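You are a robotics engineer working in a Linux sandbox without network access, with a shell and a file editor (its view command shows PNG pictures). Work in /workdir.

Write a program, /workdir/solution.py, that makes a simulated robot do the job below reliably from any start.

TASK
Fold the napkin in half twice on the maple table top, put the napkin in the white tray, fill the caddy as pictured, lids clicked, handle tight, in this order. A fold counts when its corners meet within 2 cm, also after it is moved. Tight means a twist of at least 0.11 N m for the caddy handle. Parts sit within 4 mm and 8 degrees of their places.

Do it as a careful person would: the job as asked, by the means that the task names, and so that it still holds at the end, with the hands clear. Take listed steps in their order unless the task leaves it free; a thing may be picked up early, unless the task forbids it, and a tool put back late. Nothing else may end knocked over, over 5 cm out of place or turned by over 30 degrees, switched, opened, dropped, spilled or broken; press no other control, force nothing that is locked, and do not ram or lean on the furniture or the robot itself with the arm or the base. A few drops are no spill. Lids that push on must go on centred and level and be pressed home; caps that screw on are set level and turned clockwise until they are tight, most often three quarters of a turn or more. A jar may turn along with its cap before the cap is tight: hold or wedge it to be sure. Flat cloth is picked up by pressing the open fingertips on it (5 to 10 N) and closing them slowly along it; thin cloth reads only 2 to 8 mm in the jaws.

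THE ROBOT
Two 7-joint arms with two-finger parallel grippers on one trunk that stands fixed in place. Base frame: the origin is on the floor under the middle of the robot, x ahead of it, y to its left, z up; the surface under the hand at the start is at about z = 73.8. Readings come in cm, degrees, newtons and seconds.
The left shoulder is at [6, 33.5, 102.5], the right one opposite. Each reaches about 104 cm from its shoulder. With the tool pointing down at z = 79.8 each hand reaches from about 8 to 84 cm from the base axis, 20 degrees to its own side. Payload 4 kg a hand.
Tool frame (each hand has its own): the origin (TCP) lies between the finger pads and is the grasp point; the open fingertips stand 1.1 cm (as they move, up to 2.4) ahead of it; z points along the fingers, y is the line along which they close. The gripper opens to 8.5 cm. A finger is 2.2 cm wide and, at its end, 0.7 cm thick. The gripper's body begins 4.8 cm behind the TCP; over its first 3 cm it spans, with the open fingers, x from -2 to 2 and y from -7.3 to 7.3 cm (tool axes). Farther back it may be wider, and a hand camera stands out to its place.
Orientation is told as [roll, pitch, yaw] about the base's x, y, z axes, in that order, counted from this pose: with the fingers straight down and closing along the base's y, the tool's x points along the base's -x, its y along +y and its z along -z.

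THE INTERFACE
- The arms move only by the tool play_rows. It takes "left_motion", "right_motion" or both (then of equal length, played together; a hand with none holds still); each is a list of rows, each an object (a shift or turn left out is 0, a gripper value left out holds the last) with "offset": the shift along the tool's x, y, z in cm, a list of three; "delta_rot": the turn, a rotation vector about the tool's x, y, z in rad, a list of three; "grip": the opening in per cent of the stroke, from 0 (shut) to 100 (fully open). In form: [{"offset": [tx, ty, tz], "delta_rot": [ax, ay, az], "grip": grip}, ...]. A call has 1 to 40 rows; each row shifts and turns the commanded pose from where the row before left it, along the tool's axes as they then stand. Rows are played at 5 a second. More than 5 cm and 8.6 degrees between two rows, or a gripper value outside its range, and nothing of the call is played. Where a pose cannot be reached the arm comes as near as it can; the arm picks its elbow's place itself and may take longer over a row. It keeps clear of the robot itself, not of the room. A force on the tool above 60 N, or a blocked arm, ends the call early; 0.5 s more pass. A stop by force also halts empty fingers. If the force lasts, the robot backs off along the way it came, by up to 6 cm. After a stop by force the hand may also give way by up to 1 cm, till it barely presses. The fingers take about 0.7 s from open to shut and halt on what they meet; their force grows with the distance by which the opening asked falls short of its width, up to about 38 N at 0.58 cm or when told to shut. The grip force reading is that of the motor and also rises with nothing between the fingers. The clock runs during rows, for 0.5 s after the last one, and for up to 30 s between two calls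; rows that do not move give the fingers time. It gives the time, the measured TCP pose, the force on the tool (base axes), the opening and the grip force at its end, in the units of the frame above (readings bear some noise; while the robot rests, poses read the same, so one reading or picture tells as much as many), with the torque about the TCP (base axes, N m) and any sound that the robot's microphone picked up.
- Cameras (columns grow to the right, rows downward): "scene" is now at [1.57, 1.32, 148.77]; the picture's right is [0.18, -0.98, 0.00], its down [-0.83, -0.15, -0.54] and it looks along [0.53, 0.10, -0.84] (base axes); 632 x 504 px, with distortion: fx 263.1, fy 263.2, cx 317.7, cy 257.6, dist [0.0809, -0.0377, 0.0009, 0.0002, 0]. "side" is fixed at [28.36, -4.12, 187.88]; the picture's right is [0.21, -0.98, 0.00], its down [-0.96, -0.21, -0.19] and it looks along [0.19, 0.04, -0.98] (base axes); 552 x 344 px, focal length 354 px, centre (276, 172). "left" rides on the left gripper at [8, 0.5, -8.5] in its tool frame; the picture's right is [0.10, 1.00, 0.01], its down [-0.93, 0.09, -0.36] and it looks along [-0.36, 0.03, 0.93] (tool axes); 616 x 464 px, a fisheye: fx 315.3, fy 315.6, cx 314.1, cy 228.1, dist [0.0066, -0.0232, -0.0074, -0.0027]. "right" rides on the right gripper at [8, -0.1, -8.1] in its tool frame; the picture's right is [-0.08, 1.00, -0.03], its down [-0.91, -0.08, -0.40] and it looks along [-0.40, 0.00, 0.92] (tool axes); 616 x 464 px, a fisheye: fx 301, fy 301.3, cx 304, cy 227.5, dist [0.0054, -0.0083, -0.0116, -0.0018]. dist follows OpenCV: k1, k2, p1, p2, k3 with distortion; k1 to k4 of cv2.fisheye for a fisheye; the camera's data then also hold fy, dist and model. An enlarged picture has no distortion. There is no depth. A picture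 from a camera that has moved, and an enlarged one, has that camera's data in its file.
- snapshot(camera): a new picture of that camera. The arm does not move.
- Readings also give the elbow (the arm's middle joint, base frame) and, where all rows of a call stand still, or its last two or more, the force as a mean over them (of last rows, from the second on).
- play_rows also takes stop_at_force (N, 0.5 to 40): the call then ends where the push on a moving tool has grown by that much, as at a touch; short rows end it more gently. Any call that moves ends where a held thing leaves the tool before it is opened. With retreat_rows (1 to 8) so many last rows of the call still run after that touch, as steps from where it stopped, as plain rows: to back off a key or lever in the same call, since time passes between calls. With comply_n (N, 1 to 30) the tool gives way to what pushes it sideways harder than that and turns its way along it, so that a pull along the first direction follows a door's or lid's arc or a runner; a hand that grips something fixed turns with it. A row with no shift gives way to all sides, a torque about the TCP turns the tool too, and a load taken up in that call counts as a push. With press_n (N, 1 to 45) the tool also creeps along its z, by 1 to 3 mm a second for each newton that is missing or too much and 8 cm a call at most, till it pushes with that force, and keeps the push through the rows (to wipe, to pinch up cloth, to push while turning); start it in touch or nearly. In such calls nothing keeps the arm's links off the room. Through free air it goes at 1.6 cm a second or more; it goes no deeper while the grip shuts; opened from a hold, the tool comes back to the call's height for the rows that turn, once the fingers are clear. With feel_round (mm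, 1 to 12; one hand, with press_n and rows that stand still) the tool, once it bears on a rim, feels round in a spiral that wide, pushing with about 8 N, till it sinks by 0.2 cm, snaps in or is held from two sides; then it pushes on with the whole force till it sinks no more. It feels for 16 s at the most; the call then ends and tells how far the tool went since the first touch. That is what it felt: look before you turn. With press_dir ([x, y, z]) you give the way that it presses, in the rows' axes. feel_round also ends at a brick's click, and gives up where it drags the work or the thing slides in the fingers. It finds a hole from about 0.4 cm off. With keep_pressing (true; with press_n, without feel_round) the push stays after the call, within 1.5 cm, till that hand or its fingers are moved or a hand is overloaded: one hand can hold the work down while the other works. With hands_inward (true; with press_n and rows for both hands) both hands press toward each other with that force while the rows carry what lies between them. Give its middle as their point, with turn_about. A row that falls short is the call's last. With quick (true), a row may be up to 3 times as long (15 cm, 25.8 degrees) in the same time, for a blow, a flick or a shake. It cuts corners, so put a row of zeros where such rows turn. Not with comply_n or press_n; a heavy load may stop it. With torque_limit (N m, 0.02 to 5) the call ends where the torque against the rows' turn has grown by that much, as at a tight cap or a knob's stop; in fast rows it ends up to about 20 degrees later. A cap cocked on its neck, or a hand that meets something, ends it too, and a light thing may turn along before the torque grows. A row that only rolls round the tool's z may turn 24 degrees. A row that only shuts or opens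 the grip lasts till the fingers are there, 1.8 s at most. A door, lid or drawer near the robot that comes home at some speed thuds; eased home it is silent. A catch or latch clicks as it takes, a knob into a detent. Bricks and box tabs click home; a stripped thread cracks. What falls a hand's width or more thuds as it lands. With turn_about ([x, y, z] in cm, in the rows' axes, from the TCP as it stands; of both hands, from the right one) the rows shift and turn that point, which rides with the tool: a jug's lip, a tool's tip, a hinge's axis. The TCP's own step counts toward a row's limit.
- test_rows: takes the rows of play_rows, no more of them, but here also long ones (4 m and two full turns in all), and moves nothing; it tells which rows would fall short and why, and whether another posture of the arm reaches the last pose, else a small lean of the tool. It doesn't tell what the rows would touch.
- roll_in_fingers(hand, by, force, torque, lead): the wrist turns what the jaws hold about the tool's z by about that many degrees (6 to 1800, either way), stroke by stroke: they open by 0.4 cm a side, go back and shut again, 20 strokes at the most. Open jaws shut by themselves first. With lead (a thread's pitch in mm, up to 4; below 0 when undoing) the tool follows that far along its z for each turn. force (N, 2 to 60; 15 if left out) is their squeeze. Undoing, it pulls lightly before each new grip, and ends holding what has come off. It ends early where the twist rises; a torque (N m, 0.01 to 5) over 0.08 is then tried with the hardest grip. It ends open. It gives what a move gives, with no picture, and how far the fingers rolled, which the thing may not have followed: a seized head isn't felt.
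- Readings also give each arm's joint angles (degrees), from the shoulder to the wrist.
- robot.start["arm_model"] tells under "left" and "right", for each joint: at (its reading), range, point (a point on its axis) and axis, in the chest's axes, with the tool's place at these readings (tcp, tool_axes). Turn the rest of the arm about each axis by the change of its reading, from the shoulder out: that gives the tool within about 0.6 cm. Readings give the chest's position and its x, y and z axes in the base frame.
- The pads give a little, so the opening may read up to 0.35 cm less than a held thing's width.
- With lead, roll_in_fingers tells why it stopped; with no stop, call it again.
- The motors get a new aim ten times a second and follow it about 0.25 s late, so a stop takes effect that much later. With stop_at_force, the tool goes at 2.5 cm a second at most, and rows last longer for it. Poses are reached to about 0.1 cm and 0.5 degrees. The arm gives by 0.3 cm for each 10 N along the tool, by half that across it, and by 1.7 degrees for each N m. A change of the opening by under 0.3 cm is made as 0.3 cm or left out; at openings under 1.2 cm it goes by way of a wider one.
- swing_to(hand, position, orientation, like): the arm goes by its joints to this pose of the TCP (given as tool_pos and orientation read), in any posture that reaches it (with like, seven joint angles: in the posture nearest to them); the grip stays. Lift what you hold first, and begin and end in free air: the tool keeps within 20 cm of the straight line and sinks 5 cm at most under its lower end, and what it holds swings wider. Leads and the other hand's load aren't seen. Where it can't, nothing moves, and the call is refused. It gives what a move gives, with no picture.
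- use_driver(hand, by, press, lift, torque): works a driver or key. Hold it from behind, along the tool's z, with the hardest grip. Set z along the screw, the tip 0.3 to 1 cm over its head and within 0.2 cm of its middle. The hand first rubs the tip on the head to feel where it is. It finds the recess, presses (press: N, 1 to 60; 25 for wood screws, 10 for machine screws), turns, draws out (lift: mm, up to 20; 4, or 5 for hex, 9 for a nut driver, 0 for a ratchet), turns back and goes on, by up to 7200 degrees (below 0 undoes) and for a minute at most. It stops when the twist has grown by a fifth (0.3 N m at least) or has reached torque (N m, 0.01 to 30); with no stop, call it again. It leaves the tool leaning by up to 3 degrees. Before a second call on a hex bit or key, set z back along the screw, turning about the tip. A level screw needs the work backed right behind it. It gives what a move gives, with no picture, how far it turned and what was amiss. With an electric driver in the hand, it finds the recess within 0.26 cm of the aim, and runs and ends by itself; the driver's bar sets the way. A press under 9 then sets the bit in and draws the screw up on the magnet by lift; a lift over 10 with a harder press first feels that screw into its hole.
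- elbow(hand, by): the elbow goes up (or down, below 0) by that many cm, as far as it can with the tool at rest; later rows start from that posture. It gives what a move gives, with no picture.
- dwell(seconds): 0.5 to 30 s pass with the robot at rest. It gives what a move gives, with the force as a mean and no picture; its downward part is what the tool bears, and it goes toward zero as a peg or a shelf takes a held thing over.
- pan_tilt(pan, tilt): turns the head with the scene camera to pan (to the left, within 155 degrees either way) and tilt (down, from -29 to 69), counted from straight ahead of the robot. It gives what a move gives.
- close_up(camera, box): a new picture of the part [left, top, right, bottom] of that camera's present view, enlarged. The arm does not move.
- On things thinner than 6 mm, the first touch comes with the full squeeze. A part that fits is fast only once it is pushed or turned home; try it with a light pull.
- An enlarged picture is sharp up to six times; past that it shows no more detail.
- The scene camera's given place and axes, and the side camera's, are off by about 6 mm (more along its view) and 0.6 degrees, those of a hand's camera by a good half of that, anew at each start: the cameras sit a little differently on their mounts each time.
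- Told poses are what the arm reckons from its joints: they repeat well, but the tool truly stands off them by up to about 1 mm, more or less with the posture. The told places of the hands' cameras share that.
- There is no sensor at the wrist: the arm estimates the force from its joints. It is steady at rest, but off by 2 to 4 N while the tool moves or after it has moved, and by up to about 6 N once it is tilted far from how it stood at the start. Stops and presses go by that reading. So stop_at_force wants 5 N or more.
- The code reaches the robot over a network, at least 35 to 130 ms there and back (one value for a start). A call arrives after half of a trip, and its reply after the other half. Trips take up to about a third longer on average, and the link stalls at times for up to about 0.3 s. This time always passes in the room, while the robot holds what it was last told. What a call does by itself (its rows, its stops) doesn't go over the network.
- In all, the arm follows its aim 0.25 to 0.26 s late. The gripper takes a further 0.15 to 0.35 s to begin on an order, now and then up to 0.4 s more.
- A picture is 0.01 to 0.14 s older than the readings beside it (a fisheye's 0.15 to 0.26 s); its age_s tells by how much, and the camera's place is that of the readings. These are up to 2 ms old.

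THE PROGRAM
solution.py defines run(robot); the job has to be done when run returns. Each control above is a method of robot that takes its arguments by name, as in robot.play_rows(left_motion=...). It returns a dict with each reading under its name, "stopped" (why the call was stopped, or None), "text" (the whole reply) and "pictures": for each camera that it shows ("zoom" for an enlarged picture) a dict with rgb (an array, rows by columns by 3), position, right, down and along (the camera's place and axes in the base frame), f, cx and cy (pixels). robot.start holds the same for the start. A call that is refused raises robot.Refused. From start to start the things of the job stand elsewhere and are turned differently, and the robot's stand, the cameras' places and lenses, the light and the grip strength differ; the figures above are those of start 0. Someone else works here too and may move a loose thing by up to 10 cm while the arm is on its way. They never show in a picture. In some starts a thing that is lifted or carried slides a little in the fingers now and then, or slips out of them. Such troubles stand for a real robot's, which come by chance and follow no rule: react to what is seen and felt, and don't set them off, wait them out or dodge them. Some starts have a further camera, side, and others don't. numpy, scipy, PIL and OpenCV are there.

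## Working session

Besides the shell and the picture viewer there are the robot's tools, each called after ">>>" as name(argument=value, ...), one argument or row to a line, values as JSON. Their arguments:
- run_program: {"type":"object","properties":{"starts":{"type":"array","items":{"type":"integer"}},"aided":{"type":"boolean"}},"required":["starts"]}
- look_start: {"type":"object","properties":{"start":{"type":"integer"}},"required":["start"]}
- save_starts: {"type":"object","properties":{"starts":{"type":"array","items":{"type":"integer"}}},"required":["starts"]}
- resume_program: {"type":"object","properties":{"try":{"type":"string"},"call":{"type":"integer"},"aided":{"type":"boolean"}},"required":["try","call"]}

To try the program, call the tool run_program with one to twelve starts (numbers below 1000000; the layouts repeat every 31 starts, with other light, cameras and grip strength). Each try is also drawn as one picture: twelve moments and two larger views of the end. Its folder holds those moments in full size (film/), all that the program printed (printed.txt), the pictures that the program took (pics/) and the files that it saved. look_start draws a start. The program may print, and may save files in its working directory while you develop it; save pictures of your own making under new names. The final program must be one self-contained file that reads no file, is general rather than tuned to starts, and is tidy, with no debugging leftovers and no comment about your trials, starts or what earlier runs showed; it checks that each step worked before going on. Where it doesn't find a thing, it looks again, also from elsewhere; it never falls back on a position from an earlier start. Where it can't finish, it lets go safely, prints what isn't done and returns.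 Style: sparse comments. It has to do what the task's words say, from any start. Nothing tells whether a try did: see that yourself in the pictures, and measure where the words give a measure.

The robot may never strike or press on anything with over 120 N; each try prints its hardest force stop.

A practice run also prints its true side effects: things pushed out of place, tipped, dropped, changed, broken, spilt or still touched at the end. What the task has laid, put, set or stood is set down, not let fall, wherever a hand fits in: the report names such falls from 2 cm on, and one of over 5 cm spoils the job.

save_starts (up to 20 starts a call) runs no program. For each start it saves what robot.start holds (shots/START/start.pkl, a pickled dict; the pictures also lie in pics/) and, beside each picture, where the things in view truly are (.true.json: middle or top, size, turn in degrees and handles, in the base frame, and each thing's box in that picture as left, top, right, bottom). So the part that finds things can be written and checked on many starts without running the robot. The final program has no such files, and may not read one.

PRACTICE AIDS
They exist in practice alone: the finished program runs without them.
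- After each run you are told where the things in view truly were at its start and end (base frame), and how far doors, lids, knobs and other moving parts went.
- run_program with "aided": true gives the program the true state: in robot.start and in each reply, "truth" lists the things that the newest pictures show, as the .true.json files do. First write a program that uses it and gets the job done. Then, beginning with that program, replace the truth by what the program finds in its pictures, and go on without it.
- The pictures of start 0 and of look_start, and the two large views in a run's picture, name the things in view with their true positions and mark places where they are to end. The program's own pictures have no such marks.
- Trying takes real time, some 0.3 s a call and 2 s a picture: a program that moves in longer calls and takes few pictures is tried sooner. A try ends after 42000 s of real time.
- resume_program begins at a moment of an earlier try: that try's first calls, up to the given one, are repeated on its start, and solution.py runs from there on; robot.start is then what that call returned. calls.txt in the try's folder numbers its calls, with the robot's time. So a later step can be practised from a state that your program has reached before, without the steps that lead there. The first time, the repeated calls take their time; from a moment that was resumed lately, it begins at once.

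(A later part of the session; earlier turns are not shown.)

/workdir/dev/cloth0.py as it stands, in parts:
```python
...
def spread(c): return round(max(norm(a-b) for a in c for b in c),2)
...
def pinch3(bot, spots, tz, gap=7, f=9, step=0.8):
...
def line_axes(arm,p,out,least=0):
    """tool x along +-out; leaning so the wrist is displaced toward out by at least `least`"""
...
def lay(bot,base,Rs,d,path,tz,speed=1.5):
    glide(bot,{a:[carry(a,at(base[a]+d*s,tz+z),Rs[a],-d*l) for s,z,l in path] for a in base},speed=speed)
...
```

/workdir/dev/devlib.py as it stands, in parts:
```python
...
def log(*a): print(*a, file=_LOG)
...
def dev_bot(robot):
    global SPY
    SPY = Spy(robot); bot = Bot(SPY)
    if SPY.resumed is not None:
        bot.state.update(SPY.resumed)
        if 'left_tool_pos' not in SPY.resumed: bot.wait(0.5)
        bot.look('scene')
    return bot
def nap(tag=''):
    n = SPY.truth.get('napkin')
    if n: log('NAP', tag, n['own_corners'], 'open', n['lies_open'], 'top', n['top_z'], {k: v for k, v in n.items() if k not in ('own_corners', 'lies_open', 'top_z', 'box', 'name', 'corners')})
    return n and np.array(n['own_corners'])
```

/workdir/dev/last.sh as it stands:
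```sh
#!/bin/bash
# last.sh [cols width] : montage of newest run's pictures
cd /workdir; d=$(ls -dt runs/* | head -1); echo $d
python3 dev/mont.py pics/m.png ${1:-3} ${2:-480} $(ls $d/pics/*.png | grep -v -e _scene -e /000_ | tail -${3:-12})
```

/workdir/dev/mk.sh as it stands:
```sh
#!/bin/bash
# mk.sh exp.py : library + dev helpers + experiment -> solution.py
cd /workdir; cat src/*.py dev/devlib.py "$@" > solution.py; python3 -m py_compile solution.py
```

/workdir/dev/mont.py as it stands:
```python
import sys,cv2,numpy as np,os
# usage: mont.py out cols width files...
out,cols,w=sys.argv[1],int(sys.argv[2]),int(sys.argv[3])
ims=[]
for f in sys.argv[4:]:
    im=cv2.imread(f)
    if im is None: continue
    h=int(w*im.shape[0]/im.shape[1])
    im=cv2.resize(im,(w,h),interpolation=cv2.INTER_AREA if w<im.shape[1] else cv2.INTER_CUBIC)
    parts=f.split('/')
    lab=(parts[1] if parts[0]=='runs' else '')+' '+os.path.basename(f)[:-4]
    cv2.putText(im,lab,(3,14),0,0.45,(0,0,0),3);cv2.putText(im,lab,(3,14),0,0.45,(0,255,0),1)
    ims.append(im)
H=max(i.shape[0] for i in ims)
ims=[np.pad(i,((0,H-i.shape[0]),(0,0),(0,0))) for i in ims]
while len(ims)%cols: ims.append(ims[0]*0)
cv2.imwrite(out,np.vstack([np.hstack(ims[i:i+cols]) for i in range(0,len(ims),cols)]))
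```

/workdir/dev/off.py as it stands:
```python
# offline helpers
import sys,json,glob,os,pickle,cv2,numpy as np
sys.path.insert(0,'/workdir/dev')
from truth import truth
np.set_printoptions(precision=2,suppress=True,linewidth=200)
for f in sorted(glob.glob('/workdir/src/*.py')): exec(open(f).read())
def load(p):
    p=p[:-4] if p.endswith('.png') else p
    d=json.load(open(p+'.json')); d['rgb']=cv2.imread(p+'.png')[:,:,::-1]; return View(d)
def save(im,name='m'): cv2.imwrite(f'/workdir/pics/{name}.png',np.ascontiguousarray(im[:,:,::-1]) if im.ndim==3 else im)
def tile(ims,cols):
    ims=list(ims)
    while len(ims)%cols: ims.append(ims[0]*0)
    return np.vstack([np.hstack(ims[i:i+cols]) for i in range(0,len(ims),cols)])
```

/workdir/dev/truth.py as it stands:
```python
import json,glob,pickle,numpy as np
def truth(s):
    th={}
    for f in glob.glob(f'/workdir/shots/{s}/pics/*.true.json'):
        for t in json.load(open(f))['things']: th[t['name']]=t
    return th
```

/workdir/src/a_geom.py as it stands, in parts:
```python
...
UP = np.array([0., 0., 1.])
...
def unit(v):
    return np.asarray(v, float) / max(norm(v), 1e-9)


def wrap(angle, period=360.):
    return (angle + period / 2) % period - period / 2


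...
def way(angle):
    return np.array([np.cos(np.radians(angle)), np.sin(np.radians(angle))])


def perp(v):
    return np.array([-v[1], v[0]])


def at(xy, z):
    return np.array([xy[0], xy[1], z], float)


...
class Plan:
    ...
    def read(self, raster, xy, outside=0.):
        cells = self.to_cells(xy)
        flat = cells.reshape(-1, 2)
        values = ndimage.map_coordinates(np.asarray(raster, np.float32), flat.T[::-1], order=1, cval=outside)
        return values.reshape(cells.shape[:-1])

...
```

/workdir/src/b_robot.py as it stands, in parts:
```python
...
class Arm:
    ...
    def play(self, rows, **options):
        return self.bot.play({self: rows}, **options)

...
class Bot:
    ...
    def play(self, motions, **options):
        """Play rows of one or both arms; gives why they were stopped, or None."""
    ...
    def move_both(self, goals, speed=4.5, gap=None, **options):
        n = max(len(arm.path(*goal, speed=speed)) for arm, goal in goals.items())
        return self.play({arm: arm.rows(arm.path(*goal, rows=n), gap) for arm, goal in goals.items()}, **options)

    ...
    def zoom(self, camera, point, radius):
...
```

View /workdir/pics/m.png

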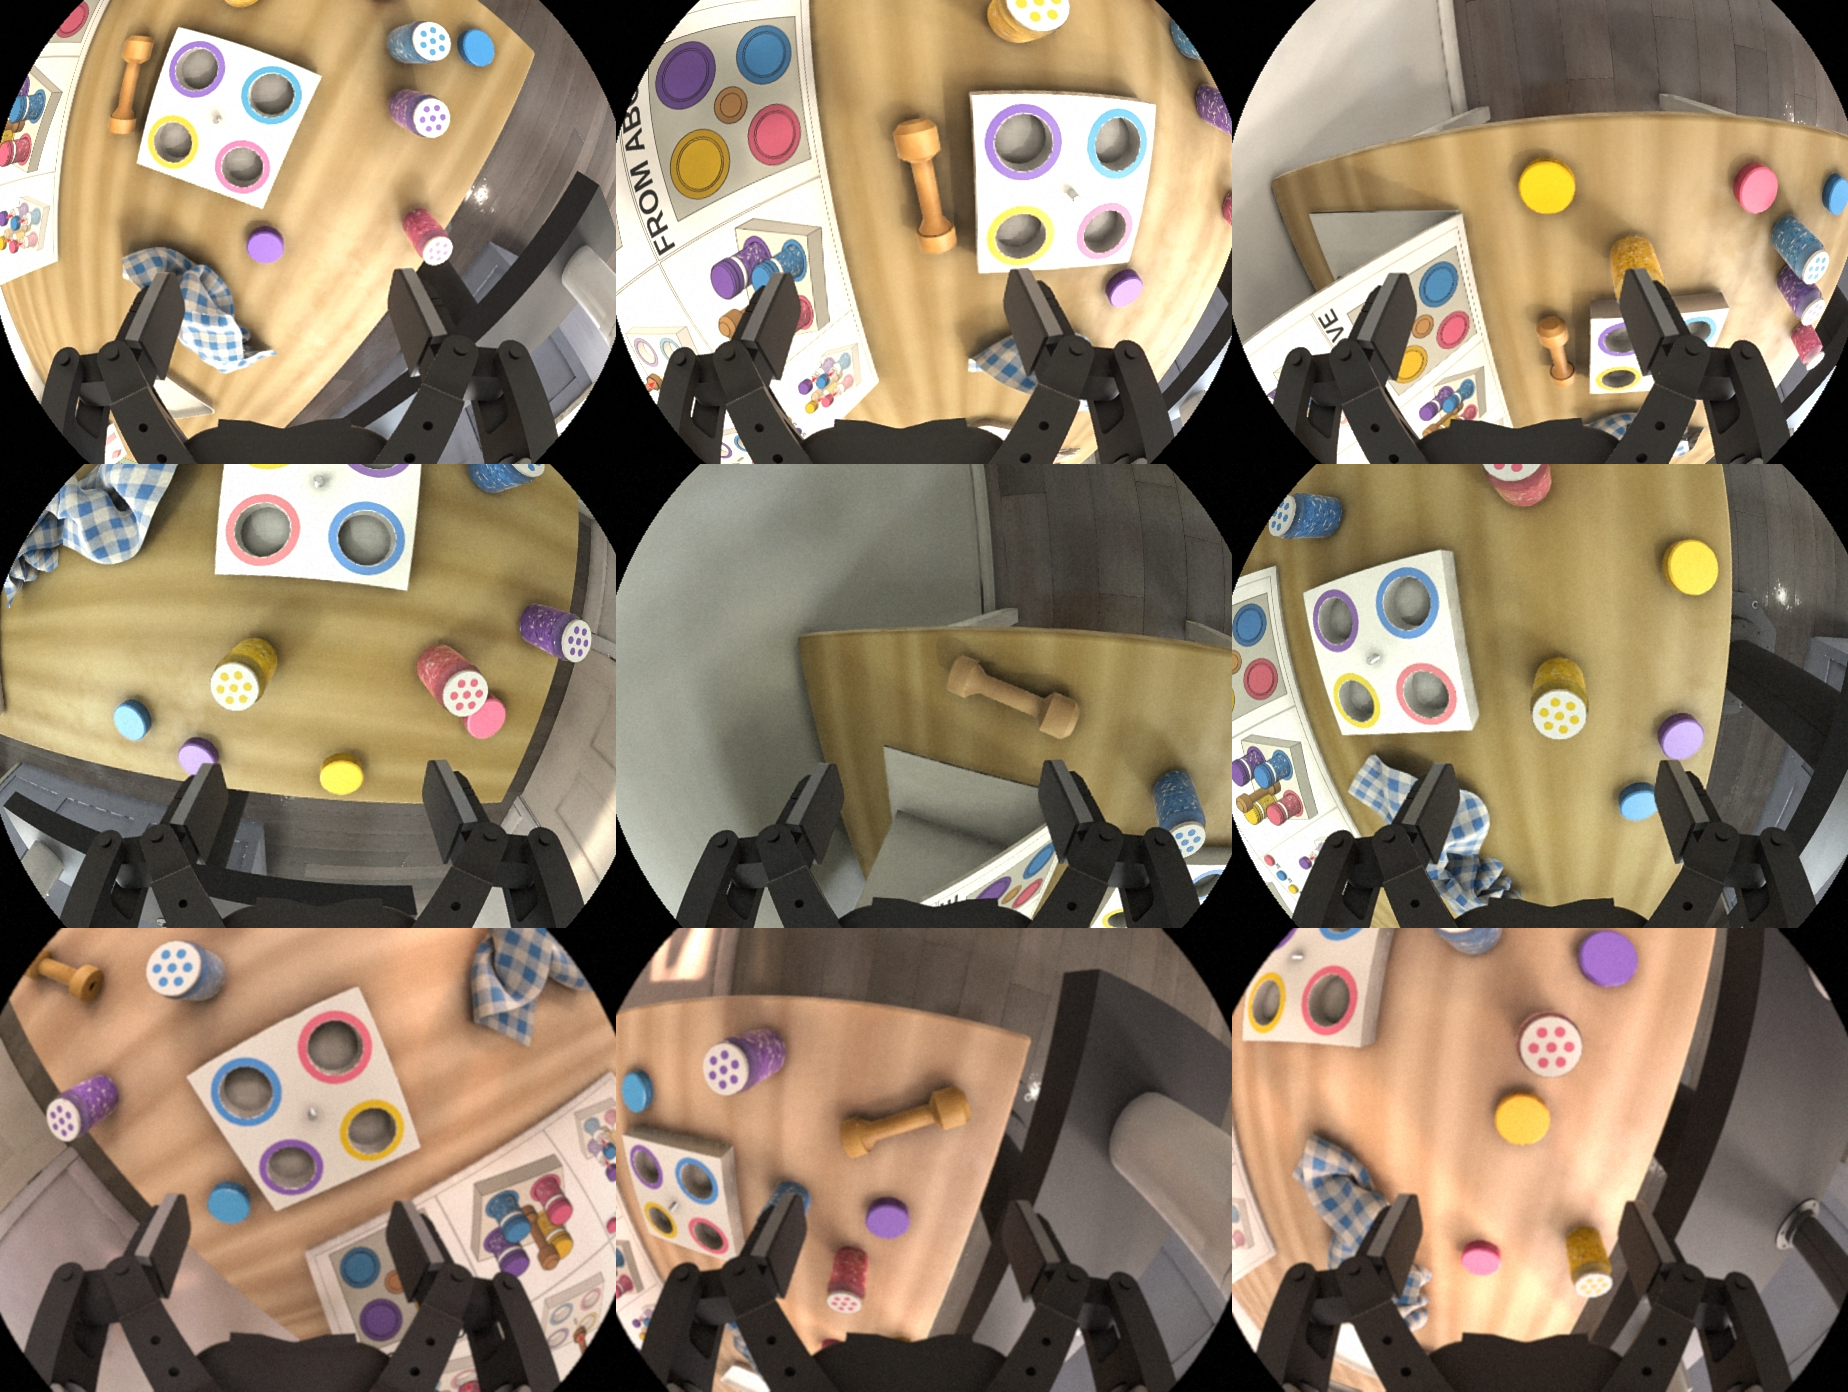

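```bash
cd /workdir
tail -12 runs/012_start0/log.txt | cut -c1-330; cat dev/e13.py; python3 -c "
exec(open('/workdir/dev/off.py').read())
for s in range(31):
    T=truth(s); t=T['maple table top']; a=t['yaw']+90; a=wrap(a,180); d=way(a); l=perp(d); o=np.array(t['top'][:2])-d*33.75
    f=lambda n:np.array([(np.array(T[n]['centre'][:2])-o)@d,np.array(T[n]['centre'][:2])@l])
    ty=abs(wrap(T['white tray']['yaw']-a,90)); tr=10.75*(np.cos(np.radians(ty))+np.sin(np.radians(ty)))
    cy=abs(wrap(T['sprinkle caddy']['yaw']-a,90)); cr=6.5*(np.cos(np.radians(cy))+np.sin(np.radians(cy)))
    print(s,'yaw',a,'edge %.0f'%(o@d),'tray',f('white tray').round(),'caddy',f('sprinkle caddy').round(),'nap',f('napkin').round(),'gap %.0f'%(f('white tray')[1]-tr-f('sprinkle caddy')[1]-cr),'right end %.0f'%(o@l-83))
"
```

```text
  #7 play_rows {'stop_at_force': 5} r9.9 t56.2 R [36.72, 19.43, 111.61] [-12.3, 8.1, 179.1] F[3.2, 1.8, -1.0] g0.17 j[40, 37, -46, 52, 31, 85, -76] stopped in row 12 (right hand): the force on the tool changed by as much as was asked; the commanded pose now lies on the row's line, as far along as 
NAP  [[65.2, 20.7, 109.4], [67.0, 21.5, 81.4], [36.0, 19.4, 81.7], [37.0, 21.1, 108.3]] open 0.1 top 110.7 {'centre': [52.5, 19.9, 97.1]}
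29.696032308483925
  #8 play_rows  r2.0 t57.0 R [37.27, 19.54, 111.57] [-12.3, 7.9, 179.2] F[0.5, 1.4, 0.0] g0.17 j[40, 38, -46, 51, 31, 86, -75] 
  #9 snapshot {'camera': 'left'} r0.9 t  
  #10 snapshot {'camera': 'right'} r1.1 t  
  #11 play_rows  r10.5 t61.5 L [66.79, 7.05, 94.18] [2.0, 2.4, -159.7] F[-0.7, 0.4, -1.3] g0.12 j[18, 53, -17, 44, 14, 82, -50] R [37.65, 6.92, 94.1] [-0.2, 0.2, -179.8] F[-2.3, 2.6, -1.7] g0.17 j[26, 40, -46, 82, 29, 70, -74] 
  #12 close_up {'camera': 'side', 'box': [108, 66, 360, 223]} r0.9 t  
NAP  [[65.2, 7.7, 91.6], [66.8, 20.3, 73.8], [35.1, 17.3, 73.8], [37.5, 7.8, 90.4]] open 0.41 top 93.0 {'centre': [52.6, 9.6, 80.8]}
  #13 snapshot {'camera': 'left'} r1.0 t  
  #14 snapshot {'camera': 'right'} r0.9 t  
  #15 dwell {'seconds': 0.5} r2.7 t63.0  
def run(robot):
    bot = dev_bot(robot); L,Rt=bot.arms
    tz=SPY.truth['maple table top']['top'][2]
    c=c0=nap()
    e=unit(c[1,:2]-c[2,:2]); u=-perp(e)
    m=(c[1,:2]+c[2,:2])/2
    spots={L:m+u*4,Rt:m+u*14}
    Rs={L:line_axes(L,at(spots[L],tz),-u,15),Rt:line_axes(Rt,at(spots[Rt],tz),u,15)}
    pinch3(bot,{a:(spots[a],Rs[a]) for a in spots},tz,gap=8,f=10,step=0.8)
    def rep(tag,z=75):
        bot.zoom('scene',[51,12,z],15); c=np.array(SPY.truth['napkin']['own_corners'])
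        log(tag,spread(c),' '.join(str(((p-L.tip)@np.array([at(e,0),at(-u,0),UP]).T).round(1)) for p in c))
    rep('PINCH')
    for sgn,path in [(-1,[(-8,13,0),(-6,9,0),(-2,5,10),(4,2,25),(6,1.2,30)]),(1,[(-8,13,0),(-6,9,0),(-2,5,10),(4,2,25),(6,1.2,30)]),
                     (-1,[(-12,14,10),(-6,10,20),(0,5,30),(6,1.2,30)]),(1,[(-12,14,10),(-6,10,20),(0,5,30),(6,1.2,30)])]:
        lay(bot,spots,Rs,e*sgn,[(0,15,0),(path[0][0],16,0)],tz,2); bot.wait(1)
        rep('HANG',83)
        lay(bot,spots,Rs,e*sgn,path,tz); rep(f'LAND {sgn}')
0 yaw 5.0 edge 35 tray [23. 32.] caddy [ 29. -20.] nap [24.  5.] gap 30 right end -41
1 yaw 4.0 edge 39 tray [15. 17.] caddy [ 28. -32.] nap [25. -5.] gap 31 right end -51
2 yaw 7.0 edge 39 tray [30. 21.] caddy [ 26. -31.] nap [21. -7.] gap 30 right end -53
3 yaw 6.0 edge 31 tray [18. 22.] caddy [ 29. -31.] nap [27. -5.] gap 31 right end -50
4 yaw -4.0 edge 38 tray [15. 23.] caddy [ 25. -28.] nap [23. -3.] gap 31 right end -51
5 yaw 7.0 edge 28 tray [22. 27.] caddy [ 32. -25.] nap [24.  3.] gap 33 right end -45
6 yaw 0.0 edge 40 tray [26. 30.] caddy [ 33. -18.] nap [19.  6.] gap 29 right end -40
7 yaw -3.0 edge 29 tray [31. 32.] caddy [ 31. -21.] nap [22.  4.] gap 30 right end -42
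8 yaw 2.0 edge 31 tray [16. 31.] caddy [ 29. -18.] nap [23.  6.] gap 28 right end -41
9 yaw 3.0 edge 39 tray [23. 29.] caddy [ 28. -25.] nap [20. -1.] gap 31 right end -45
10 yaw -6.0 edge 46 tray [12. 27.] caddy [ 26. -28.] nap [23. -2.] gap 37 right end -49
11 yaw 3.0 edge 37 tray [19. 27.] caddy [ 31. -24.] nap [22.  2.] gap 29 right end -45
12 yaw 6.0 edge 35 tray [21. 37.] caddy [ 28. -13.] nap [27. 13.] gap 30 right end -32Traceback (most recent call last):
  File "<string>", line 6, in <module>
    ty=abs(wrap(T['white tray']['yaw']-a,90)); tr=10.75*(np.cos(np.radians(ty))+np.sin(np.radians(ty)))
                ~^^^^^^^^^^^^^^
KeyError: 'white tray'
```

```bash
cd /workdir && cat > dev/e14.py <<'E'
def run(robot):
    bot = dev_bot(robot); L,Rt=bot.arms
    t=SPY.truth['maple table top']; tz=t['top'][2]; d=way(wrap(t['yaw']+90,180)); l=perp(d); edge=np.array(t['top'][:2])@d-33.75
    c=c0=nap()
    e=unit(c[1,:2]-c[2,:2]); u=-perp(e)
    m=(c[1,:2]+c[2,:2])/2
    spots={L:m+u*4,Rt:m+u*14}
    Rs={L:line_axes(L,at(spots[L],tz),-u,15),Rt:line_axes(Rt,at(spots[Rt],tz),u,15)}
    pinch3(bot,{a:(spots[a],Rs[a]) for a in spots},tz,gap=8,f=17,step=0.8)
    def rep(tag,z=75,x=45):
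        bot.zoom('scene',[x,12,z],17); c=np.array(SPY.truth['napkin']['own_corners'])
        log(tag,spread(c),' '.join(str(((p-L.tip)@np.array([at(e,0),at(-u,0),UP]).T).round(1)) for p in c))
    rep('PINCH',x=51)
    base={a:p+d*(edge-p@d) for a,p in spots.items()}
    for k,path in enumerate([[(0,4,10),(6,2.5,25),(17,1.5,30)],[(0,7,10),(8,6,20),(17,1.5,30)],[(0,2.5,20),(4,1.5,30),(17,1.5,30)]]):
        lay(bot,base,Rs,d,[(12,15,0),(-4,16,0),(-4,path[0][1],0)],tz,2)
        if k==0: rep('HANG',x=35)
        lay(bot,base,Rs,d,path[:2],tz)
        if k==0: rep('MID',x=38)
        lay(bot,base,Rs,d,path[2:],tz); rep(f'LAND {k}')
    bot.play({a:[{'grip':30},{}] for a in spots}); bot.move_both({a:(a.pos+at(d*3,2),None) for a in spots},speed=1); bot.move_both({a:(a.pos+at(d*3+l*a.side*10,12),None) for a in spots})
    rep('FREE')
E
dev/mk.sh dev/cloth0.py dev/e14.py
```

```text
(no output)
```

>>> resume_program(
  try="013_start0",
  call=51,
  aided=true,
)

```text
start 0: the program ran to its end; ended at 158 s after 23 calls; force stops 0; side effects: none; picture: runs/028_start0/film.png
truly, at the start (base frame, cm): napkin middle [58.8, 9.7, 75.5], its own corners [[51.7, 19.1, 73.9], [52.2, 12.8, 74.0], [70.7, -1.1, 73.8], [52.4, 11.7, 75.3]], 29% lying open; maple table top top [65.0, 47.8, 73.8], turned -85.0 degrees; tray top [54.9, 37.4, 74.2], turned -43.0 degrees; sprinkle caddy middle [66.1, -14.7, 75.6], turned 87.0 degrees; pink sprinkle shaker middle [48.4, -32.0, 76.8], turned -78.0 degrees; blue sprinkle shaker middle [49.6, 0.3, 76.8], turned 144.0 degrees; yellow sprinkle shaker middle [64.6, -24.9, 76.8], turned 72.0 degrees; purple sprinkle shaker middle [41.8, -23.1, 76.8], turned -140.0 degrees; pink shaker lid middle [55.4, -6.7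, 74.5], turned -41.0 degrees; blue shaker lid middle [52.1, -25.4, 74.5], turned -132.0 degrees; yellow shaker lid middle [50.4, -17.3, 74.5], turned -33.0 degrees; purple shaker lid middle [74.0, -31.8, 74.5], turned -22.0 degrees; caddy handle middle [42.2, -31.2, 75.2], turned -63.0 degrees; white tray middle [54.9, 37.4, 74.8], turned -43.0 degrees
truly, at the end (base frame, cm): napkin middle [47.0, 11.1, 74.3], its own corners [[40.4, 19.5, 73.8], [39.0, 18.6, 73.8], [38.5, 17.9, 74.0], [39.9, 16.6, 74.2]], 25% lying open; maple table top top [65.0, 47.8, 73.8], turned -85.0 degrees; tray top [54.9, 37.4, 74.2], turned -43.0 degrees; sprinkle caddy middle [66.1, -14.7, 75.6], turned 87.0 degrees; pink sprinkle shaker middle [48.4, -32.0, 76.8], turned -78.0 degrees; blue sprinkle shaker middle [49.8, 0.0, 76.8], turned 143.0 degrees; yellow sprinkle shaker middle [64.6, -24.9, 76.8], turned 72.0 degrees; purple sprinkle shaker middle [41.8, -23.1, 76.8], turned -140.0 degrees; pink shaker lid middle [55.4, -6.7, 74.5], turned -41.0 degrees; blue shaker lid middle [52.1, -25.4, 74.5], turned -132.0 degrees; yellow shaker lid middle [50.4, -17.3, 74.5], turned -33.0 degrees; purple shaker lid middle [74.0, -31.8, 74.5], turned -22.0 degrees; caddy handle middle [42.2, -31.2, 75.2], turned -63.0 degrees; white tray middle [54.9, 37.4, 74.8], turned -43.0 degrees; caddy leaflet middle [88.1, -0.4, 87.0], turned -77.0 degrees; white pack middle [39.8, 54.5, 74.8], turned -83.0 degrees
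```

```bash
cd /workdir && grep -v '#' runs/028_start0/log.txt | cut -c1-200; grep -o 'g[0-9.]* ' runs/028_start0/log.txt | tr -d '\n'; dev/last.sh 4 460 8
```

```text
NAP  [[64.5, 19.6, 75.3], [66.5, 20.2, 73.8], [34.9, 17.9, 73.8], [35.7, 16.3, 73.9]] open 0.5 top 75.4 {'centre': [51.8, 11.5, 74.0]}
PINCH 25.06 [10.8  3.6  1.3] [12.5  3.6 -0.4] [-12.5   3.7  -0.4] [-11.5   2.9  -0.2]
HANG 19.3 [ 7.7  5.2 -4.4] [ 9.6  5.4 -6.1] [-9.7  4.7 -6.1] [-8.1  3.7 -6. ]
MID 14.98 [ 4.4  4.7 -0.9] [ 6.2  5.  -2.5] [-8.   5.6 -3.7] [-8.7  3.4 -3.5]
LAND 0 13.22 [ 3.5  4.8 -0. ] [ 4.9  5.4 -1.6] [-7.8  5.9 -1.6] [-8.2  3.9 -1.5]
LAND 1 3.23 [-9.9  5.3 -1.6] [-11.5   4.4  -1.6] [-12.3   3.7  -1.5] [-10.5   2.1  -1.3]
LAND 2 3.07 [-10.2   5.2  -1.5] [-11.7   4.3  -1.5] [-12.3   3.6  -1.3] [-11.    2.2  -1.1]
FREE 2.97 [-16.3  -5.6 -15.2] [-17.8  -6.4 -15.2] [-18.3  -7.  -15. ] [-17.   -8.4 -14.8]
g8.03 g8.0 g8.03 g8.0 g0.67 g7.83 g0.29 g1.65 g g0.29 g0.35 g0.29 g0.35 g0.29 g0.35 g0.29 g0.35 g0.29 g0.35 g0.29 g0.35 g0.29 g0.35 g0.29 g0.35 g2.55 g2.55 g2.55 g2.55 g2.55 g2.55 runs/028_start0
```

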